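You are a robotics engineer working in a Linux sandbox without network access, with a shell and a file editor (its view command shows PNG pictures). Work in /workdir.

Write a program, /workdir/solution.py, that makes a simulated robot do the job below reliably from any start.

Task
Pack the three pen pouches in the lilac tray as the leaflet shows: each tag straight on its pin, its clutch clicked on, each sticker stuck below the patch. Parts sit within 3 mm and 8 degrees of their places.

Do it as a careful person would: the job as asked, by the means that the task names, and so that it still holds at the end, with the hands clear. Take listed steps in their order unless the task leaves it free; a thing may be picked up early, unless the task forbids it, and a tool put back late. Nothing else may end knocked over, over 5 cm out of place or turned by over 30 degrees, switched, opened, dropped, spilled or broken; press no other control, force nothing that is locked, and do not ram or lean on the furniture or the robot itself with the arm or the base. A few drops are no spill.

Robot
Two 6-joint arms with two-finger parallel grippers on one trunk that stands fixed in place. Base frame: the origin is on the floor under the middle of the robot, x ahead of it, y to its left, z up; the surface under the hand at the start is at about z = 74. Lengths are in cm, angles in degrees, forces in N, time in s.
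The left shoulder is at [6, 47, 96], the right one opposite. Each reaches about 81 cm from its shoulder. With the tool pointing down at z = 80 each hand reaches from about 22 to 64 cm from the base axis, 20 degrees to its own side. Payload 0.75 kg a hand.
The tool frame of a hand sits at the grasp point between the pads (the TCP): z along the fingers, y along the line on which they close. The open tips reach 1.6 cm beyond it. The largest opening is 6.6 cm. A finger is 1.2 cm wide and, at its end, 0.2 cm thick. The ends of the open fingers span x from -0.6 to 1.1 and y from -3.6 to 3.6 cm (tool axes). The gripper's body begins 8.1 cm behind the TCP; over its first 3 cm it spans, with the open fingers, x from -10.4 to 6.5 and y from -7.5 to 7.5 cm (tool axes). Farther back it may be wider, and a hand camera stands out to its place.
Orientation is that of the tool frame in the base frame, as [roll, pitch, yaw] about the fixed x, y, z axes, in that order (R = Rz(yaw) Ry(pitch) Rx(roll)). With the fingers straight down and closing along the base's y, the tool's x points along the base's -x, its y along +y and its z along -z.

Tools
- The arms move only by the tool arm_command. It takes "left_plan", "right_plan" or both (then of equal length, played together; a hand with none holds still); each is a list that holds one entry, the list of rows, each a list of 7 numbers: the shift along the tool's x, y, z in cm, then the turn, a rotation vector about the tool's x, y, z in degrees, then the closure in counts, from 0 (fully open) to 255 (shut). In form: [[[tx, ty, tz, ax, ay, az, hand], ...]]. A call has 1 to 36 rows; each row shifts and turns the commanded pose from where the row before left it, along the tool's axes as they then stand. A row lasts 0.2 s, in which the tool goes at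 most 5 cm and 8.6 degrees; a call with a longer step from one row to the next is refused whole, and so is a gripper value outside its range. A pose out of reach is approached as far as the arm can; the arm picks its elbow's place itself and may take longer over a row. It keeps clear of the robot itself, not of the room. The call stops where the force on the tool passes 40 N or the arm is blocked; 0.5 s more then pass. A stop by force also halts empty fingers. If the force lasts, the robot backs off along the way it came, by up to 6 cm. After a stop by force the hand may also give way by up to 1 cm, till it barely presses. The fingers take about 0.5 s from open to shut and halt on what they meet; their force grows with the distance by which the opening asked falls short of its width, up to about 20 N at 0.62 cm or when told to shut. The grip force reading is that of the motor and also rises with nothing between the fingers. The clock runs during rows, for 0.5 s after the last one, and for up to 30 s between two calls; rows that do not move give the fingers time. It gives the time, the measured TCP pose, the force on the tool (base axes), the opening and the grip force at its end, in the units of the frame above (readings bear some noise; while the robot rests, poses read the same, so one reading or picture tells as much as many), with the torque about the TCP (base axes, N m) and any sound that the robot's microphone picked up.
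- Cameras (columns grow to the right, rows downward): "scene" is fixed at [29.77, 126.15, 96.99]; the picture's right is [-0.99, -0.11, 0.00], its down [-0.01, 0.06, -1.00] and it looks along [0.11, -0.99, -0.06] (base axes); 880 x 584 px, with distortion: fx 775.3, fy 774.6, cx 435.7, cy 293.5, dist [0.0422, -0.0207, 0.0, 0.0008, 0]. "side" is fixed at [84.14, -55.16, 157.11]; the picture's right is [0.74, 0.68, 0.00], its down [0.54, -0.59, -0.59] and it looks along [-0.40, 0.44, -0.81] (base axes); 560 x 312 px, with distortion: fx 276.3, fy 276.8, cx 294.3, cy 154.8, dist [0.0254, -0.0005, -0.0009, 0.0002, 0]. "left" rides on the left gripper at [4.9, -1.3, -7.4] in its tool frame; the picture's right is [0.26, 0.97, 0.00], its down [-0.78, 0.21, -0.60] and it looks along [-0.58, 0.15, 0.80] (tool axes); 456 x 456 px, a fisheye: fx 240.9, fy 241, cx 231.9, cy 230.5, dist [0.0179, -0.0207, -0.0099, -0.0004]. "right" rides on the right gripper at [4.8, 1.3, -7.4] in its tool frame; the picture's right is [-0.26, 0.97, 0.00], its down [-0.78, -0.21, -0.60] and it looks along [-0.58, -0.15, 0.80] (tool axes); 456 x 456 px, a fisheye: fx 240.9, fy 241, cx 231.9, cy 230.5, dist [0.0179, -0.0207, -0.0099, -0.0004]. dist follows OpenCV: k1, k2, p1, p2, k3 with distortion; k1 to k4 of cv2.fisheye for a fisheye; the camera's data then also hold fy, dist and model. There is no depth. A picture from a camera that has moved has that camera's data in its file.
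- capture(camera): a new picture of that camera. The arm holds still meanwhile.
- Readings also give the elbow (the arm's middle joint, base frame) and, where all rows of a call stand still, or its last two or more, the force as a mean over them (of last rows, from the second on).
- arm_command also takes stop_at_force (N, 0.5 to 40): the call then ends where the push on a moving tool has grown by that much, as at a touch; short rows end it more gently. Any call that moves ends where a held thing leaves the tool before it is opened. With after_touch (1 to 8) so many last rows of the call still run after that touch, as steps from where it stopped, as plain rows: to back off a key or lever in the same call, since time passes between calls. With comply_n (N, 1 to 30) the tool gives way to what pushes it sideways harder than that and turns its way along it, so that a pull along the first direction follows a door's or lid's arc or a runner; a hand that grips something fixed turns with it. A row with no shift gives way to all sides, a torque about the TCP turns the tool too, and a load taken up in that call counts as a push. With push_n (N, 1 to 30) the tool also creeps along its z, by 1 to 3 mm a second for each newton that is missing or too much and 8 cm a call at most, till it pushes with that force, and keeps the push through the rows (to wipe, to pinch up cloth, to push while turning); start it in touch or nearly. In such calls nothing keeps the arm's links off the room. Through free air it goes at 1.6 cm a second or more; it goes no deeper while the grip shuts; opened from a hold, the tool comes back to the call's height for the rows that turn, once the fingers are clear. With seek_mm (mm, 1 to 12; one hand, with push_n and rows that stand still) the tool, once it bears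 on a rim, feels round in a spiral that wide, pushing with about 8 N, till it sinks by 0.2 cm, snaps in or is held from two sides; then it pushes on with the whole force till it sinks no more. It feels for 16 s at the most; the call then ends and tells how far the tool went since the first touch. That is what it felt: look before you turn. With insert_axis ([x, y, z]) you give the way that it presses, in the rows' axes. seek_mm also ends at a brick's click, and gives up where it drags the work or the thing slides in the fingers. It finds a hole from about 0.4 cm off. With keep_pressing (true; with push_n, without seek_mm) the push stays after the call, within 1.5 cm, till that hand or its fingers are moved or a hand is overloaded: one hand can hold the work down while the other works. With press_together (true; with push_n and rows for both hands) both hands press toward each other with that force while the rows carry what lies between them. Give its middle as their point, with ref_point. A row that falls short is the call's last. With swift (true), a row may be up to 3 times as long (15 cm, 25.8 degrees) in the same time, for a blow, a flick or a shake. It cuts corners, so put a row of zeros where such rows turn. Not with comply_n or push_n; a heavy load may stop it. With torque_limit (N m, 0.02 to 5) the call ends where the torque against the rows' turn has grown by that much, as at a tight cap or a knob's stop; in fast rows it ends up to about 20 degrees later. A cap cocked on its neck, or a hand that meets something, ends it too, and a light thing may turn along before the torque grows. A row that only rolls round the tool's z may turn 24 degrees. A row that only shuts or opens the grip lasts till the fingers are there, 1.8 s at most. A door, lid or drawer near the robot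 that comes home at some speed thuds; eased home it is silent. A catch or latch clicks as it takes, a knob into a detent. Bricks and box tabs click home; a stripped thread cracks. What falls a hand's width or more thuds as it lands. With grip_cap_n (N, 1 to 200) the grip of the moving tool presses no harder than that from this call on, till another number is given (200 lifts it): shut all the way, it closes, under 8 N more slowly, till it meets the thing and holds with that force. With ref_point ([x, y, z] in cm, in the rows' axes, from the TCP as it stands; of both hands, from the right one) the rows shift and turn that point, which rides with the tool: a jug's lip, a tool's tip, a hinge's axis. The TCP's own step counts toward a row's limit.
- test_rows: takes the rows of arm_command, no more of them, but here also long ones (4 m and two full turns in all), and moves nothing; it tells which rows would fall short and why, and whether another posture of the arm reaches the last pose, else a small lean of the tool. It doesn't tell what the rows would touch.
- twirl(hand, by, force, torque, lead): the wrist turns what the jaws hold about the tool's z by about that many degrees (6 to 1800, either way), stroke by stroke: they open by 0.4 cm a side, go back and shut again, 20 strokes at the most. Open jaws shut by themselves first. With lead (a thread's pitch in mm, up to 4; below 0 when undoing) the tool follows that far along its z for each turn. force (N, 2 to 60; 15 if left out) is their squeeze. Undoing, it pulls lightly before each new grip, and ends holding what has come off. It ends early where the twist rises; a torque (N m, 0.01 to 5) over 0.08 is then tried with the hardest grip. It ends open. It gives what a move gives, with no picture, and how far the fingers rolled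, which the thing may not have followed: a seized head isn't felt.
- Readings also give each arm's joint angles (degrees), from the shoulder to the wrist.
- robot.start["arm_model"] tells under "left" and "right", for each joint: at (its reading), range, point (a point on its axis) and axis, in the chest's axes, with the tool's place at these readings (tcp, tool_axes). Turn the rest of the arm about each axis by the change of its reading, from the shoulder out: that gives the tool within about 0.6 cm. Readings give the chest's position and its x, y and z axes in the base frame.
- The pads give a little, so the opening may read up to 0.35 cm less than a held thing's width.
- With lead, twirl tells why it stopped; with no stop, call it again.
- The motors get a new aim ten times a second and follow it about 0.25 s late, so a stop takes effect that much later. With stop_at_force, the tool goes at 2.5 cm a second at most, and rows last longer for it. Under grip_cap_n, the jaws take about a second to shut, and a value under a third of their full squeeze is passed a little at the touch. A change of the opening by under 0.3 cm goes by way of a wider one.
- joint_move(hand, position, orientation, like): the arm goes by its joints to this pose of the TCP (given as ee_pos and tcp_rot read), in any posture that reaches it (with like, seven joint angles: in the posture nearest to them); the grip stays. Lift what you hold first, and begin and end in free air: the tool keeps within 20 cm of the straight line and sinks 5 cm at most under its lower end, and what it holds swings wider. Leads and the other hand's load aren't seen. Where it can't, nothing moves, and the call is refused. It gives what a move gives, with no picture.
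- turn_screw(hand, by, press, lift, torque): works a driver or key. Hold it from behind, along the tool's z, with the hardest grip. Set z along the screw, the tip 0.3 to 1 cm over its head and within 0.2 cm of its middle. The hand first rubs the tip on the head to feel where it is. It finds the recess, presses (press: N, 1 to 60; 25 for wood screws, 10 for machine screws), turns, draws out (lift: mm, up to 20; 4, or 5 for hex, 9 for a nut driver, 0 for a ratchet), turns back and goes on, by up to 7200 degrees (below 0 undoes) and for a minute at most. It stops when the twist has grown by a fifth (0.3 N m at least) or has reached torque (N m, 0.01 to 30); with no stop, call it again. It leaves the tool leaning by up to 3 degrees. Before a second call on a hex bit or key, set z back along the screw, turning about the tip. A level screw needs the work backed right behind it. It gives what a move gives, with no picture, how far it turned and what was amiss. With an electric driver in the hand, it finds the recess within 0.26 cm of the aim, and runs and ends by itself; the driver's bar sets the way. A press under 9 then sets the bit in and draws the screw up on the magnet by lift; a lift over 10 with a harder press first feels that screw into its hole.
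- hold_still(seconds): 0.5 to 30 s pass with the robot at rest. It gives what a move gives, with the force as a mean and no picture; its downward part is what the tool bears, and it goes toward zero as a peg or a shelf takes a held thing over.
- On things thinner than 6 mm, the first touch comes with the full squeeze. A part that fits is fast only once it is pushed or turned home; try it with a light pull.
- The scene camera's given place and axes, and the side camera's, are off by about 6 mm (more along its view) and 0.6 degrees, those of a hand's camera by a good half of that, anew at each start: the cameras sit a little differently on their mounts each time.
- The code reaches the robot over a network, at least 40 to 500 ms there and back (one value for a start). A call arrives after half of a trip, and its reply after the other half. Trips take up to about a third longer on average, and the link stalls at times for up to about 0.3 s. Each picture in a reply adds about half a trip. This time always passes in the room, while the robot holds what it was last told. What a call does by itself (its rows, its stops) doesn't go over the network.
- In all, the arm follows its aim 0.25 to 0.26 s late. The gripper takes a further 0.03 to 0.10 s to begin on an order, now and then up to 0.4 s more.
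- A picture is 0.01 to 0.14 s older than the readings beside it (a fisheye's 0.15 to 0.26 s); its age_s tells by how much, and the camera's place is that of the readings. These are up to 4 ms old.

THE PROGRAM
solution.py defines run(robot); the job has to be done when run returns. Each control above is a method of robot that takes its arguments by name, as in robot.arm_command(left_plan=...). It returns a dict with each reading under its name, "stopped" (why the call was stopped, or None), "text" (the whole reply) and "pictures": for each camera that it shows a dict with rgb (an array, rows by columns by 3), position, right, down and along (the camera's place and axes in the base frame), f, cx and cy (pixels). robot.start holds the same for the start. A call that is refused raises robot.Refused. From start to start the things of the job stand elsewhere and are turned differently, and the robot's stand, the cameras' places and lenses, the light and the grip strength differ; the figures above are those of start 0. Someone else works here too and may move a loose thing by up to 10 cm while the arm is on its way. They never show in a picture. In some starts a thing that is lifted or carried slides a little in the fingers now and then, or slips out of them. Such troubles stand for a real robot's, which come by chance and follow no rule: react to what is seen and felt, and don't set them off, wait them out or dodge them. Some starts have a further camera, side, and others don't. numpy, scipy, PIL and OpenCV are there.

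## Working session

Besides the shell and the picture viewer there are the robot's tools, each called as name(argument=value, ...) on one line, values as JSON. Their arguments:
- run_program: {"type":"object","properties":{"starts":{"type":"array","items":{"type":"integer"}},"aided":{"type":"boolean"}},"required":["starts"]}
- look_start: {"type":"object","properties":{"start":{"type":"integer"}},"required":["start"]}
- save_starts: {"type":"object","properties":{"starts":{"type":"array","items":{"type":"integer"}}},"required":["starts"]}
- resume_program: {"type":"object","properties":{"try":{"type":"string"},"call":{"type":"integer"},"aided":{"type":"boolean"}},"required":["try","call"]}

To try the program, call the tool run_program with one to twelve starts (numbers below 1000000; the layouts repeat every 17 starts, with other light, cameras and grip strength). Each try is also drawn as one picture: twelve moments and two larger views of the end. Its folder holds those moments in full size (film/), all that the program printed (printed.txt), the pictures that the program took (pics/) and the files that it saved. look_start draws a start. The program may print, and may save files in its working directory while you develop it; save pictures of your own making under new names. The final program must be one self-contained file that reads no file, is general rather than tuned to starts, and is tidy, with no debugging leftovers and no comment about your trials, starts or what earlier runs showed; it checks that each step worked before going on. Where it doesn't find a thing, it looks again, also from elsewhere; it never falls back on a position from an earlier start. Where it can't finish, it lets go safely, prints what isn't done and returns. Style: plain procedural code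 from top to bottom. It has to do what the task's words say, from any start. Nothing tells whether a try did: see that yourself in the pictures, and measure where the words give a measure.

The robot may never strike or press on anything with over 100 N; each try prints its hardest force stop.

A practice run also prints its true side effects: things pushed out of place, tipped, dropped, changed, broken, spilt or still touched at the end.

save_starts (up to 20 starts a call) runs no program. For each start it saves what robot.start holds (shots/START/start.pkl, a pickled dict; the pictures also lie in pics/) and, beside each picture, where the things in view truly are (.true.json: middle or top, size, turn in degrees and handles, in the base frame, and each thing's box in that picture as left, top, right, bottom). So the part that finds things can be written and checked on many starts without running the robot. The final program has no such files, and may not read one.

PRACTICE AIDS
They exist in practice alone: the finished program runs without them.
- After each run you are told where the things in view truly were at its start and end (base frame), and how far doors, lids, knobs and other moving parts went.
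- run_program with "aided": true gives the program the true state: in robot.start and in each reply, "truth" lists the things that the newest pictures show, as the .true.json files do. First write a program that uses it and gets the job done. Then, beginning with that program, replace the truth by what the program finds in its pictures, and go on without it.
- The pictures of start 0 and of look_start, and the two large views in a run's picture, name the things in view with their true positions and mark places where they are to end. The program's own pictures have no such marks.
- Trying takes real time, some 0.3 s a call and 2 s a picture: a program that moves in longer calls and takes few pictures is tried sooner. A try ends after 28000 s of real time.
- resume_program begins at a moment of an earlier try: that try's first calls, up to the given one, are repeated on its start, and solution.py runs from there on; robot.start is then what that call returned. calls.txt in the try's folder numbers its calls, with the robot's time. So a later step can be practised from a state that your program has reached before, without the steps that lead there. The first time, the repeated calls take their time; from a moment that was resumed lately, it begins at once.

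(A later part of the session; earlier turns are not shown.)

```bash
cd /workdir && cat src/00_head.py src/10_frames.py src/20_arm.py src/30_motion.py
```

```text
"""Pack three pen pouches in the tray, then give each its tag, its clutch and its sticker.

Lengths are in cm and angles in radians.  The world frame is the tray's frame as first seen:
its origin is the middle of the tray's top, x points away from the robot and z up.  Each arm's
true pose is learnt from its hand camera's views of the tray, and every grasp and placement is
aimed from close pictures and checked afterwards.
"""
from itertools import product
from types import SimpleNamespace

import cv2
import numpy as np
from scipy.optimize import least_squares
from scipy.spatial.transform import Rotation

DEG = np.pi / 180
HANDS = ("right", "left")
ORIGIN = np.zeros(3)


# ---------------------------------------------------------------- frames

def frame(position=(0, 0, 0), rotation=None):
    pose = np.eye(4)
    pose[:3, 3] = position
    if rotation is not None:
        pose[:3, :3] = rotation
    return pose


def about_x(angle):
    c, s = np.cos(angle), np.sin(angle)
    return np.array([[1, 0, 0], [0, c, -s], [0, s, c]])


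def about_y(angle):
    c, s = np.cos(angle), np.sin(angle)
    return np.array([[c, 0, s], [0, 1, 0], [-s, 0, c]])


def about_z(angle):
    c, s = np.cos(angle), np.sin(angle)
    return np.array([[c, -s, 0], [s, c, 0], [0, 0, 1]])


def twist(six):
    """The pose for a shift and a rotation vector."""
    return frame(six[:3], cv2.Rodrigues(np.array(six[3:6], float))[0])


def turn_between(a, b):
    """The rotation vector, in world axes, that takes pose a to pose b."""
    return Rotation.from_matrix(b[:3, :3] @ a[:3, :3].T).as_rotvec()


def inverse(pose):
    return frame(-pose[:3, :3].T @ pose[:3, 3], pose[:3, :3].T)


def apply(pose, points):
    return np.asarray(points, float) @ pose[:3, :3].T + pose[:3, 3]


def shifted(pose, shift):
    return frame(pose[:3, 3] + shift, pose[:3, :3])


def raised(pose, height):
    return shifted(pose, (0, 0, height))


def level(position, yaw=0.0):
    return frame(position, about_z(yaw))


def yaw_of(pose):
    return np.arctan2(pose[1, 0], pose[0, 0])


def tilt_of(pose):
    return np.arccos(np.clip(pose[2, 2], -1, 1))


def wrapped(angle):
    return (angle + np.pi) % (2 * np.pi) - np.pi


def pointing(position, yaw=0.0, pitch=0.0):
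    """A tool pose with the fingers down, leaning by pitch toward the heading yaw."""
    return frame(position, about_z(yaw) @ about_y(np.pi - pitch))


def backed(pose, distance):
    """A tool pose drawn back along its fingers."""
    return pose @ frame((0, 0, -distance))


def six_of(pose):
    return np.r_[pose[:3, 3], cv2.Rodrigues(pose[:3, :3])[0].ravel()]


def apart(a, b):
    """How far two poses lie from each other, seen from above."""
    return np.hypot(*(a[:2, 3] - b[:2, 3]))


# ---------------------------------------------------------------- arm model

JOINTS = [0, 1, 3, 4, 5, 6]
FINGERTIP = (0.35, 0, 1.6)            # the point between the ends of the fingers, from the TCP
# Spread of an arm's unknowns: joint zeros; sag of shoulder, elbow and wrist; camera mount; base.
ERROR_SPREAD = np.r_[np.array([1.5, 1.0, 1.0, 4.0, 4.0, 2.0, 0.4, 0.3, 0.2]) * DEG,
                     0.5, 0.5, 0.8, [0.6 * DEG] * 3, [2.5] * 3, [0.4 * DEG, 0.4 * DEG, 2 * DEG]]
MOUNT, BASE = slice(9, 15), slice(15, 21)
# How far a joint's command leads the joint when it moves down and when it moves up.
SLACK = np.array([[-0.28, -1.55, -0.3, -0.1, -0.3, -0.2], [0.28, 0.15, 0.45, 0.1, -0.1, 0.2]]) * DEG
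SLACK_DOUBT = np.array([0.3, 1.5, 1.0, 0.4, 0.4, 0.4]) * DEG
TRAY_GUESS = np.array([46, -12, 76.5])                    # where, in the base frame, the search for the tray begins


def new_arm(robot, hand):
    start = robot.start
    model = start["arm_model"][hand]
    points = np.array(model["point"])[JOINTS]
    at = np.array(model["at"])[JOINTS] * DEG
    upper = points[2] - points[1]
    arm = SimpleNamespace(
        robot=robot, hand=hand, side=np.sign(model["axis"][0][2]),
        shoulder=points[1] + start["chest position"], upper=np.linalg.norm(upper),
        bend=np.arctan2(np.hypot(*upper[:2]), upper[2]) - at[1],
        fore=np.linalg.norm(points[4] - points[2]), wrist=np.linalg.norm(model["tcp"] - points[4]),
        limits=np.array(model["range"])[JOINTS].T * DEG, slack=SLACK.copy(), closure=0, drag=4.0,
        errors=np.zeros(len(ERROR_SPREAD)), base=frame(-TRAY_GUESS), sightings=[], fingers_seen=False)
    take_readings(arm, start)
    arm.aim = arm.q.copy()
    arm.mount = inverse(forward(arm, arm.q)) @ stated_camera(start["pictures"][hand])
    arm.tips = inverse(arm.mount) @ frame(FINGERTIP)
    arm.meant = tip_pose(arm)[:3, :3]
    return arm


def forward(arm, q):
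    """The TCP's pose in the base frame for the joint angles q."""
    swing = about_z(arm.side * q[0])
    a, b = q[1] + arm.bend, q[1] + q[2]
    wrist = arm.shoulder + swing @ (arm.upper * np.sin(a) + arm.fore * np.sin(b), 0,
                                    arm.upper * np.cos(a) + arm.fore * np.cos(b))
    axes = swing @ about_y(b) @ about_z(arm.side * q[3]) @ about_y(q[4]) @ about_z(arm.side * q[5])
    return frame(wrist + arm.wrist * axes[:, 2], axes)


def backward(arm, pose):
    """The joint angles for a TCP pose in the base frame, or for the nearest one within reach."""
    x, y, z = pose[:3, 3] - arm.wrist * pose[:3, 2] - arm.shoulder
    span = np.clip(np.sqrt(x * x + y * y + z * z), 5, arm.upper + arm.fore - 0.01)
    swing = np.arctan2(y, x)
    lift = np.arccos((arm.upper ** 2 + span ** 2 - arm.fore ** 2) / (2 * arm.upper * span))
    drop = np.arccos((arm.fore ** 2 + span ** 2 - arm.upper ** 2) / (2 * arm.fore * span))
    lean = np.arctan2(np.hypot(x, y), z)
    shoulder = lean - lift - arm.bend
    rest = (about_z(swing) @ about_y(lean + drop)).T @ pose[:3, :3]
    return np.array([arm.side * swing, shoulder, lean + drop - shoulder,
                     arm.side * np.arctan2(rest[1, 2], rest[0, 2]), np.arccos(np.clip(rest[2, 2], -1, 1)),
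                     arm.side * np.arctan2(rest[2, 1], -rest[2, 0])])


def jacobian(arm, q):
    pose = forward(arm, q)
    columns = []
    for step in np.eye(6) * 1e-5:
        near = forward(arm, q + step)
        spin = near[:3, :3] @ pose[:3, :3].T
        columns.append(np.r_[near[:3, 3] - pose[:3, 3], spin[2, 1], spin[0, 2], spin[1, 0]] / 1e-5)
    return np.array(columns).T


def sharpened(arm, q, read, turn_error):
    """Blend rounded joint angles with a finer reading of the TCP's pose."""
    pose = forward(arm, q)
    weight = np.repeat([1 / 0.012, 1 / turn_error], 3)
    slope = jacobian(arm, q) * weight[:, None]
    miss = np.r_[read[:3, 3] - pose[:3, 3], turn_between(pose, read)] * weight
    return q + np.linalg.solve(slope.T @ slope + np.eye(6) / 0.001 ** 2, slope.T @ miss)


def take_readings(arm, reply):
    axes = Rotation.from_euler("xyz", reply[arm.hand + "_tcp_rot"], degrees=True).as_matrix()
    arm.q = sharpened(arm, np.array(reply[arm.hand + "_joint angles"])[JOINTS] * DEG,
                      frame(reply[arm.hand + "_ee_pos"], axes), 0.001)
    arm.opening = reply[arm.hand + "_opening"]
    arm.force = np.array(reply.get(arm.hand + "_mean force", reply[arm.hand + "_wrist_force"]))
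    arm.reply = reply


def joint_errors(arm, q, errors):
    """What has to be added to the read joint angles to get the true ones."""
    lean, roll, sag = q[1] + q[2], arm.side * q[3], errors[8] + 0.25 * DEG
    return errors[:6] + (0, errors[6] * (np.sin(q[1] + arm.bend) + 0.6 * np.sin(lean) - 1.3),
                         errors[7] * (np.sin(lean) - 1), -sag * arm.side * np.sin(lean) * np.sin(roll) * np.sin(q[4]),
                         sag * (np.cos(lean) * np.sin(q[4]) + np.sin(lean) * np.cos(roll) * np.cos(q[4])), 0)


def camera_pose(arm, q=None, errors=None):
    """The hand camera's true pose in the world."""
    q = arm.q if q is None else q
    errors = arm.errors if errors is None else errors
    return (twist(errors[BASE]) @ arm.base @ forward(arm, q + joint_errors(arm, q, errors))
            @ arm.mount @ twist(errors[MOUNT]))


def tip_pose(arm, q=None):
    """The true pose, in the world, of the point between the fingertips."""
    return camera_pose(arm, q) @ arm.tips


def joints_for(arm, tip):
    """The joint readings at which the fingertips are at this world pose."""
    q = backward(arm, inverse(twist(arm.errors[BASE]) @ arm.base) @ tip
                 @ inverse(arm.mount @ twist(arm.errors[MOUNT]) @ arm.tips))
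    return q - joint_errors(arm, q - arm.errors[:6], arm.errors)


def ease_of(arm, tip):
    """How far, in degrees, the joints stay from a stretched elbow and from their stops."""
    q = joints_for(arm, tip)
    room = np.minimum(q - arm.limits[0], arm.limits[1] - q)
    return min(room.min(), q[2] - arm.bend - 14 * DEG, q[4] - 8 * DEG) / DEG


def heading(arm, place):
    """The direction from the arm's shoulder to a place."""
    x, y, _ = place - apply(arm.base, arm.shoulder)
    return np.arctan2(y, x)


# ---------------------------------------------------------------- motion

def play(arm, aims, closure=None, still=2, **options):
    """Lead the arm through joint commands, one row each, and read where it has come to rest."""
    closures = np.broadcast_to(arm.closure if closure is None else closure, len(aims) + still)
    rows, pose = [], forward(arm, arm.aim)
    for aim in aims:
        following = forward(arm, aim)
        step = inverse(pose) @ following
        rows.append([*step[:3, 3], *Rotation.from_matrix(step[:3, :3]).as_rotvec(degrees=True)])
        pose = following
    rows = np.column_stack([rows + [[0] * 6] * still, closures]).astype(float).tolist()
    for first in range(0, len(rows), 36):
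        reply = arm.robot.arm_command(**{arm.hand + "_plan": [rows[first:first + 36]]}, **options)
        take_readings(arm, reply)
        if reply["stopped"]:
            break
    arm.closure = closures[-1]
    if reply["stopped"]:
        arm.aim = arm.q.copy()
    elif len(aims):
        arm.aim = np.array(aims[-1])
    return not reply["stopped"]


def in_rows(arm, corners, step):
    """Cut a path through joint space into rows no longer than step, with a soft start and stop."""
    path = np.vstack([corners[:1]] + [np.linspace(a, b, 7)[1:] for a, b in zip(corners[:-1], corners[1:])])
    poses = [forward(arm, q) for q in path]
    needs = [max(np.linalg.norm(b[:3, 3] - a[:3, 3]) / step, np.linalg.norm(turn_between(a, b)) / (7 * DEG),
                 np.abs(change[:3]).max() / (1.5 * step * DEG), np.abs(change).max() / (9 * DEG)) + 1e-6
             for a, b, change in zip(poses[:-1], poses[1:], np.diff(path, axis=0))]
    marks = np.r_[0, np.cumsum(needs)]
    count = int(marks[-1]) + 4
    speeds = np.minimum(1, (np.minimum(np.arange(count), np.arange(count)[::-1]) + 0.5) / 3)
    reached = np.cumsum(speeds) / speeds.sum() * marks[-1]
    return list(np.stack([np.interp(reached, marks, column) for column in path.T], axis=1))


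def learn_slack(arm, before):
    """A joint that has just moved shows where that edge of its slack lies.

    A lead far outside the usual slack means that the robot's command isn't where it was taken to be.
    """
    lead = np.clip(arm.aim - arm.q, SLACK[0] - SLACK_DOUBT, SLACK[1] + SLACK_DOUBT)
    moved, width = arm.q - before, SLACK[1] - SLACK[0]
    low = np.clip(arm.slack[0], lead - width, lead)
    low = np.where(moved > 0.1 * DEG, lead - width, np.where(moved < -0.1 * DEG, lead, low))
    arm.aim, arm.slack = arm.q + lead, np.array([low, low + width])


def follow(arm, path, step=3.0):
    """Move through joint positions, with each joint's slack taken up."""
    corners, before, q = [arm.aim], arm.q, arm.q
    for following in path:
        before, q = q, following
        corners.append(q + np.where(q > before, arm.slack[1], arm.slack[0]))
    arrived = play(arm, in_rows(arm, corners, step))
    if arrived:
        learn_slack(arm, before)
    return arrived


def go(arm, *tips, step=3.0):
    arm.meant = tips[-1][:3, :3]
    return follow(arm, [joints_for(arm, tip) for tip in tips], step)


def rise(arm, height):
    """Lift the fingertips straight up; the joints' slack is taken up first."""
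    tip = frame(tip_pose(arm)[:3, 3], arm.meant)
    return go(arm, raised(tip, 0.05), *(raised(tip, height * k / 3) for k in (1, 2, 3)), step=1.0)


def slide(arm, *shifts):
    """Shift the commanded pose without turning it; small turns would jolt the wrist."""
    pose, aims = forward(arm, arm.aim), []
    for shift in shifts:
        count = max(1, round(np.linalg.norm(shift) / 0.4))
        aims += [backward(arm, shifted(pose, np.multiply(shift, (k + 1) / count))) for k in range(count)]
        pose = shifted(pose, shift)
    return play(arm, aims)


def place_of(arm, point=ORIGIN):
    """Where a point that rides with the fingertips is."""
    return apply(tip_pose(arm), point)


def sink_to(arm, height, point=ORIGIN, push=4.0, step=0.6, within=0.12):
    """Lower a point that rides with the fingertips to a height; False if it meets something first."""
    for _ in range(30):
        left = place_of(arm, point)[2] - height
        if left < within:
            return True
        before = arm.q
        if not slide(arm, (0, 0, -np.clip(0.85 * left, 0.2, step))) or arm.force[2] > arm.drag + push:
            break
        if arm.force[2] < arm.drag + 0.7:
            learn_slack(arm, before)
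    return False


def home_in(arm, goal, point=ORIGIN, tolerance=0.1, tries=8):
    """Bring a point that rides with the fingertips onto a goal in free air, from above.

    The joints stick, so a small miss can't be corrected in place: the hand draws back and comes in
    again the same way, with its command shifted by what was missed.  On the way down it feels how
    much of the force reading is the joints' own drag.
    """
    aside = about_z(heading(arm, goal))[:, 1]
    for attempt in range(tries):
        shift = (goal - place_of(arm, point)) * (1 if attempt < 3 else 0.6) + (0, 0, 0.15)
        if not slide(arm, (0, 0, shift[2] + 2), shift * (1, 1, 0) + 0.9 * aside, -0.9 * aside - (0, 0, 0.8), (0, 0, -1.2)):
            return False
        arm.drag = max(arm.force[2], arm.drag if attempt else 2)
        if not sink_to(arm, goal[2], point, within=0.25):
            return False
        miss = goal - place_of(arm, point)
        if np.hypot(*miss[:2]) < tolerance * (1 + attempt / 10) and miss[2] < 0.2:
            break
    return np.hypot(*miss[:2]) < 2.5 * tolerance


def closure_for(opening):
    return np.clip(np.round(255 * (1 - opening / FULL_OPENING)), 0, 255)


def set_fingers(arm, opening):
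    return play(arm, [], closure_for(opening), still=4)


def ease_fingers(arm, opening, rows=6):
    """Move the fingers to an opening little by little."""
    steps = np.linspace(arm.opening, opening, rows + 1)[1:]
    return play(arm, [], closure_for(np.r_[steps, opening, opening]), still=rows + 2)
```

```bash
cd /workdir && cat src/40_camera.py src/45_edges.py src/48_fingers.py src/49_room.py
```

```text
# ---------------------------------------------------------------- cameras

def stated_camera(picture):
    u, _, vt = np.linalg.svd(np.array([picture["right"], picture["down"], picture["along"]], float).T)
    return frame(picture["position"], u @ vt)


def view_of(arm, picture):
    arm.q = sharpened(arm, arm.q, stated_camera(picture) @ inverse(arm.mount), 0.0002)
    rgb = picture["rgb"].astype(np.float32)
    red, green, blue = np.moveaxis(255 * (rgb / 255) ** 1.9, 2, 0).copy()
    view = SimpleNamespace(arm=arm, q=arm.q.copy(), pose=camera_pose(arm), tips=arm.tips, opening=arm.opening,
                           rgb=rgb, grey=(red + green + blue) / 3, green=green, yellow=(red + green) / 2 - 3 * blue,
                           focal=np.array([picture["f"], picture["fy"]]),
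                           centre=np.array([picture["cx"], picture["cy"]]), dist=picture["dist"])
    rows, columns = np.indices(rgb.shape[:2])
    view.clear = np.float32(np.hypot(columns - view.centre[0], rows - view.centre[1]) < 1.02 * view.focal[0])
    view.clear[:3] = view.clear[-3:] = view.clear[:, :3] = view.clear[:, -3:] = 0
    view.lens = view.clear.copy()
    mask_fingers(view)
    return view


def look(arm):
    return view_of(arm, arm.robot.capture(camera=arm.hand)["pictures"][arm.hand])


def altered(view, **changes):
    return SimpleNamespace(**{**vars(view), **changes})


def stretch(view, angle):
    k, square = view.dist, angle * angle
    return 1 + square * (k[0] + square * (k[1] + square * (k[2] + square * k[3])))


def project(view, points):
    """The pixels of world points; those beyond the lens's rim land far outside the picture."""
    local = (np.asarray(points, float) - view.pose[:3, 3]) @ view.pose[:3, :3]
    radius = np.hypot(local[..., :1], local[..., 1:2]) + 1e-9
    angle = np.arctan2(radius, local[..., 2:])
    return view.centre + view.focal * local[..., :2] / radius * np.where(angle < 1.2, angle * stretch(view, angle), 9)


def rays(view, pixels):
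    flat = (np.asarray(pixels, float) - view.centre) / view.focal
    radius = angle = np.linalg.norm(flat, axis=-1, keepdims=True) + 1e-9
    for _ in range(8):
        angle = radius / stretch(view, angle)
    return np.concatenate([flat / radius * np.sin(angle), np.cos(angle)], axis=-1) @ view.pose[:3, :3].T


def on_level(view, pixels, height):
    """Where the rays of these pixels meet a level plane."""
    along = rays(view, pixels)
    return view.pose[:3, 3] + along * (height - view.pose[2, 3]) / np.minimum(along[..., 2:], -0.02)


def sample(image, pixels):
    pixels = np.asarray(pixels, np.float32)
    grid = pixels if pixels.ndim == 3 else pixels.reshape(-1, 1, 2)
    return cv2.remap(image, grid, None, cv2.INTER_LINEAR).reshape(pixels.shape[:-1] + image.shape[2:])


def lattice(half_x, half_y, cell):
    x, y = np.meshgrid(*(np.arange(-round(half / cell), round(half / cell) + 1) * cell for half in (half_x, half_y)),
                       indexing="ij")
    return np.stack([x, y, 0 * x], axis=-1)


def plan_view(view, pose, half_x, half_y, cell):
    """The picture laid flat on the x-y plane of a pose: its colours, where they count, and the places."""
    places = apply(pose, lattice(half_x, half_y, cell))
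    pixels = project(view, places)
    return sample(view.rgb, pixels), sample(view.clear, pixels) > 0.9, places


def blurred(image, width):
    return cv2.GaussianBlur(image.astype(np.float32), (0, 0), width)


# ---------------------------------------------------------------- fitting outlines

def outline(corners, spacing, sign=1):
    """Rows of point and direction along a closed line; the side to the left is the brighter for sign 1."""
    corners = np.asarray(corners, float)
    loop = np.vstack([corners, corners[:1]])
    length = np.r_[0, np.cumsum(np.linalg.norm(np.diff(loop, axis=0), axis=1))]
    count = max(8, round(length[-1] / spacing))
    marks = (np.arange(count) + 0.5) * length[-1] / count
    behind, points, ahead = (np.stack([np.interp(marks + lead, length, column) for column in loop.T], axis=1)
                             for lead in (-0.02, 0, 0.02))
    return np.hstack([points, sign * (ahead - behind) / np.linalg.norm(ahead - behind, axis=1, keepdims=True)])


def circle(x, y, z, radius):
    angles = np.linspace(0, 2 * np.pi, 72, endpoint=False)
    return np.stack([x + radius * np.cos(angles), y + radius * np.sin(angles), z + 0 * angles], axis=1)


def oblong(x, y, z, half_x, half_y, radius):
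    """A rectangle with round corners, counter-clockwise."""
    points = circle(0, 0, 0, radius)
    signs = np.repeat([(1, 1, 0), (-1, 1, 0), (-1, -1, 0), (1, -1, 0)], 18, axis=0)
    return points + signs * (half_x - radius, half_y - radius, 0) + (x, y, z)


def find_edges(view, image, pose, edges, reach, least):
    """For each model edge: the nearest fitting step in the image, its normal, and whether there is one."""
    points = apply(pose, edges[:, :3])
    pixels = project(view, points)
    along = project(view, points + 0.01 * edges[:, 3:] @ pose[:3, :3].T) - pixels
    normals = np.stack([along[:, 1], -along[:, 0]], axis=1) / (np.linalg.norm(along, axis=1, keepdims=True) + 1e-12)
    steps = np.arange(-reach - 1.5, reach + 1.51, 0.5)
    profile = sample(image, pixels[:, None] + steps[:, None] * normals[:, None])
    rise, steps = profile[:, 4:] - profile[:, :-4], steps[2:-2]
    peaks = (rise[:, 1:-1] >= rise[:, :-2]) & (rise[:, 1:-1] > rise[:, 2:])
    best = np.argmax(rise[:, 1:-1] * peaks * np.exp(-0.7 * (steps[1:-1] / reach) ** 2), axis=1)
    rows = np.arange(len(edges))
    before, top, after = (rise[rows, best + k] for k in range(3))
    offsets = steps[best + 1] + np.clip(0.25 * (after - before) / np.maximum(2 * top - before - after, 1e-6), -0.25, 0.25)
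    targets = pixels + offsets[:, None] * normals
    visible = sample(view.clear, pixels) > 0.9
    return targets, normals, visible & peaks[rows, best] & (top > least), visible


def fit_outline(view, image, pose, edges, spread, reaches=(6, 3, 2), least=10):
    """Lay a model's edges on those of an image.

    spread says how far the pose may be off along and about its own axes.  The answer holds the pose,
    its covariance, the share of edges in view, the share of those found in place and their mean miss.
    """
    spread, six = np.asarray(spread, float) + 1e-6, np.zeros(6)
    for reach in reaches:
        targets, normals, found, visible = find_edges(view, image, pose @ twist(six), edges, reach, least)
        for softness in (reach / 2, reach / 3, reach / 5):
            misses = [np.sum((project(view, apply(pose @ twist(six + step), edges[:, :3])) - targets) * normals, axis=1)
                      for step in np.vstack([np.zeros(6), np.eye(6) * 1e-4])]
            slope = (np.array(misses[1:]) - misses[0]).T / 1e-4
            weights = found / (1 + (misses[0] / softness) ** 2) ** 2 / 0.5 ** 2
            covariance = np.linalg.inv((slope.T * weights) @ slope + np.diag(spread ** -2))
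            six -= covariance @ ((slope.T * weights) @ misses[0] + six / spread ** 2)
    good = found & (np.abs(misses[0]) < 0.9)
    return SimpleNamespace(pose=pose @ twist(six), covariance=covariance, seen=visible.mean(),
                           share=good.sum() / max(visible.sum(), 1), good=good, visible=visible,
                           miss=np.where(found, np.minimum(np.abs(misses[0]), 2), 2)[visible].sum() / max(visible.sum(), 1))


def seek_outline(view, image, pose, edges, reach, yaws=(0,), cell=0.06, step=20):
    """Slide a flat model over the x-y plane of a pose: the best poses first, each with its share of edges."""
    rim = int(np.abs(edges[:, :2]).max() * 1.42 / cell) + 1
    half = np.round(np.broadcast_to(reach, 2) / cell).astype(int)
    pixels = project(view, apply(pose, lattice(*(half + rim) * cell, cell)))
    slopes = np.array(np.gradient(blurred(sample(image, pixels), 1.2))) * 3 * (sample(view.clear, pixels) > 0.9)
    slopes /= np.hypot(step, np.hypot(*slopes))
    scores = []
    for yaw in yaws:
        kernels = np.zeros((2, 2 * rim + 1, 2 * rim + 1), np.float32)
        i, j, _ = np.round(edges[:, :3] @ about_z(yaw).T / cell).astype(int).T + rim
        for kernel, normal in zip(kernels, (edges[:, 3:] @ about_z(yaw + np.pi / 2).T).T):
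            np.add.at(kernel, (i, j), normal / len(edges))
        scores.append(sum(cv2.matchTemplate(np.float32(slope), kernel, cv2.TM_CCORR) for slope, kernel in zip(slopes, kernels)))
    best = np.max(scores, axis=0)
    peaks = np.argwhere((best == cv2.dilate(best, np.ones((rim, rim)))) & (best > 0.1))
    found = [(best[i, j], pose @ level([*(np.array([i, j]) - half) * cell, 0], yaws[np.argmax([s[i, j] for s in scores])]))
             for i, j in peaks]
    return sorted(found, key=lambda each: -each[0])


def silhouette(view, pose, hull, spacing, sign=1):
    """The outline of a convex body as this view sees it; the body is the brighter side for sign 1."""
    local = apply(inverse(view.pose) @ pose, hull)
    order = cv2.convexHull(np.float32(local[:, :2] / np.maximum(local[:, 2:], 0.5)), clockwise=True, returnPoints=False)
    return outline(hull[order[:, 0]], spacing, sign)


# ---------------------------------------------------------------- fingers

FULL_OPENING = 6.6
# Cross-sections of a finger from its tip back: z, far and near x, inner and outer y.
FINGER_SECTIONS = np.array([(0, -0.49, 0.49, -0.02, 0.17), (-3.5, -1.75, 1.19, 0.33, 1.71),
                            (-5.2, -2.3, 2.0, 0.5, 3.6), (-6.5, -2.7, 2.7, 0.6, 4.0), (-9.7, -2.7, 2.7, 0.8, 4.0)])


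def finger_corners(opening):
    """The corners of both fingers' cross-sections in the fingertips' frame: finger, section, corner."""
    return np.array([[[(x, side * (opening / 2 + y), z) for x in (far, near) for y in (inner, outer)]
                      for z, far, near, inner, outer in FINGER_SECTIONS] for side in (1, -1)])


def finger_edges(opening):
    rows = []
    for side, (tip, middle, *_) in zip((1, -1), finger_corners(opening)):
        for a, b, first, last in ((middle[0], tip[0], 0, 0.9), (tip[0], tip[2], 0.2, 0.8), (tip[3], middle[3], 0.07, 0.7)):
            rows += [np.r_[a + part * (b - a), side * (b - a)] for part in np.linspace(first, last, 12)]
    return np.array(rows)


def mask_out(view, points, margin=2):
    """Mark what lies behind the convex hull of some world points as hidden."""
    local = (points - view.pose[:3, 3]) @ view.pose[:3, :3]
    local[:, 2] = np.maximum(local[:, 2], 0.3 * np.hypot(local[:, 0], local[:, 1]))
    hull = cv2.convexHull((local[:, :2] / local[:, 2:]).astype(np.float32))[:, 0]
    hull = np.vstack([np.linspace(a, b, 12) for a, b in zip(hull, np.roll(hull, -1, axis=0))])
    angle = np.arctan(np.linalg.norm(hull, axis=1, keepdims=True)) + 1e-9
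    pixels = np.int32(np.round(view.centre + view.focal * hull / np.tan(angle) * angle * stretch(view, angle)))
    cv2.fillPoly(view.clear, [pixels], 0)
    cv2.polylines(view.clear, [pixels], True, 0, 2 * margin + 1)


def mask_fingers(view):
    tip = view.pose @ view.tips
    for sections in finger_corners(view.opening):
        for pair in zip(sections[:-1], sections[1:]):
            mask_out(view, apply(tip, np.vstack(pair)))


def locate_fingers(arm, views):
    """Measure where the open fingertips lie before the hand's camera."""
    guess = inverse(arm.mount @ twist(arm.errors[MOUNT])) @ frame(FINGERTIP)
    shifts = []
    for view in views:
        bare = altered(view, pose=np.eye(4), clear=view.lens)
        fit = fit_outline(bare, view.grey, guess, finger_edges(FULL_OPENING), [0.5] * 3 + [0.003] * 3, (12, 8, 4, 2))
        if fit.share > 0.75:
            shifts.append(six_of(inverse(guess) @ fit.pose))
    arm.tips = guess @ twist(np.median(shifts, axis=0) if shifts else np.zeros(6))
    arm.fingers_seen = bool(shifts)


# ---------------------------------------------------------------- keeping clear

TABLE, BOARD, RAIL = -2.5, -1.6, -0.4                     # heights over the tray's top
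TRAY_HALF, POCKET_FLOOR = (9.8, 12.3), -1.2
WORK_AREA = np.array([(-19, -50), (22, 50)])              # the part of the table on which things may lie
LEAFLET_FOOT, LEAFLET_LEAN, SIDE_WALL = 17.0, 30 * DEG, -53.0
SAFE_HEIGHT = 6.5                                         # things reach up to 3.5
# Points on the gripper's body, its motor, its camera and the wrist, in the fingertips' frame.
BODY_POINTS = np.vstack([[(x, y, z) for x in np.linspace(-10.75, 6.15, 9) for y in np.linspace(-7.5, 7.5, 8) for z in (-9.7, -12.7)],
                         [(x, y, z) for x, z in ((-12.5, -13.5), (6.2, -8.2), (3, -7.5), (5, -22), (-5, -22))
                          for y in (-3.2, -1.6, 0, 1.6, 3.2)]])


def block(pose, half_x, half_y):
    """An obstacle: all that lies under a rectangle in the x-y plane of a pose."""
    return SimpleNamespace(pose=pose, half=np.array([half_x, half_y, 0]), into=inverse(pose))


def fixed_blocks(job):
    return [block(level((0, 0, TABLE)), 200, 200), block(level((-0.8, 0, BOARD)), 12, 39),
            block(job.tray, *TRAY_HALF)] + job.rails


def blocks_of(job, without=None):
    return fixed_blocks(job) + [block(thing.pose @ frame(place), *half) for thing in job.things
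                                if thing is not without for place, half in thing.kind.blocks]


def clearance(blocks, points):
    """How far points stay from some obstacles."""
    least = 99
    for each in blocks:
        local = apply(each.into, points)
        local[:, :2] = np.abs(local[:, :2])
        least = min(least, (local - each.half).max(axis=1).min())
    return least


def room_clearance(job, points):
    """How far points stay from wherever the leaflet may lean and from the wall at the table's end."""
    x, y, z = points.T
    wall = min(SIDE_WALL, apply(job.arms["right"].base, job.arms["right"].shoulder)[1] - 15)
    return min((LEAFLET_FOOT + (z - TABLE) * np.tan(LEAFLET_LEAN) - x).min(), (y - wall).min())


def finger_points(opening):
    corners = finger_corners(opening)
    return np.vstack([np.linspace(corners[:, k], corners[:, k + 1], 5).reshape(-1, 3) for k in range(3)])


def body_clearance(job, blocks, tip):
    points = apply(tip, BODY_POINTS)
    return min(clearance(blocks, points), room_clearance(job, points) + 1)


def strain(arm, tip):
    """A cost for reaching a pose: nought where it's easy, endless where it's out of reach."""
    ease = ease_of(arm, tip)
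    return np.inf if ease < 1 else (max(0, 24 - ease) / 12) ** 2


def travel(job, arm, tip, load=()):
    """Go up, across and down to a pose in free air; load holds points on what is carried."""
    if job.working not in (arm, None):
        park(job, job.working)
    job.working, here = arm, frame(place_of(arm), arm.meant)
    points = np.vstack([BODY_POINTS, finger_points(arm.opening), *load])
    if apart(here, tip) < 2.5 and np.linalg.norm(turn_between(here, tip)) < 12 * DEG:
        top = max(here[2, 3], tip[2, 3] + 1)
        return go(arm, raised(here, top - here[2, 3]), raised(tip, top - tip[2, 3]), tip)
    lifts = [max(0, SAFE_HEIGHT + 0.5 - apply(pose, points)[:, 2].min()) for pose in (here, tip)]
    ways = []
    for more, draw in ((0, 0), (2, 0), (5, 0), (10, 0), (6, 7), (14, 14)):
        corners = [shifted(pose, about_z(heading(arm, pose[:3, 3])) @ (-draw, 0, lift + more)) for pose, lift in zip((here, tip), lifts)]
        across = [tip_pose(arm, q) for q in np.linspace(*(joints_for(arm, pose) for pose in corners), 14)[1:-1]]
        room = min(min(apply(pose, points)[:, 2].min() - SAFE_HEIGHT, body_clearance(job, [], pose)) for pose in across)
        ways.append((room, [raised(here, lifts[0]), *corners, raised(tip, lifts[1]), tip]))
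        if room > 0:
            break
    return go(arm, *max(ways, key=lambda way: way[0])[1])


def park(job, arm):
    job.working = None
    travel(job, arm, pointing(apply(arm.base, arm.shoulder + (22, 0, 2))))
    job.working = None


def look_at(job, place, distance, arms=None):
    """A picture of a place, from fingertips that point at it from about that far away."""
    options, blocks = [], blocks_of(job)
    for arm in arms or job.arms.values():
        for turn, pitch, more in product((0, -30, 30), range(0, 56, 11), (0, 4, 8, 14, 22)):
            tip = backed(pointing(place, heading(arm, place) + turn * DEG, pitch * DEG), distance + more)
            cost = strain(arm, tip) + (pitch / 25) ** 2 + abs(turn) / 60 + more / 3 + (arm is not job.working)
            options.append((cost, arm, tip))
    options.sort(key=lambda option: option[0])
    _, arm, tip = next((option for option in options if body_clearance(job, blocks, option[2]) > 3
                        and clearance(blocks, apply(option[2], finger_points(FULL_OPENING))) > 2), options[0])
    if arm.closure:
        set_fingers(arm, FULL_OPENING)
    travel(job, arm, tip)
    return look(arm)
```

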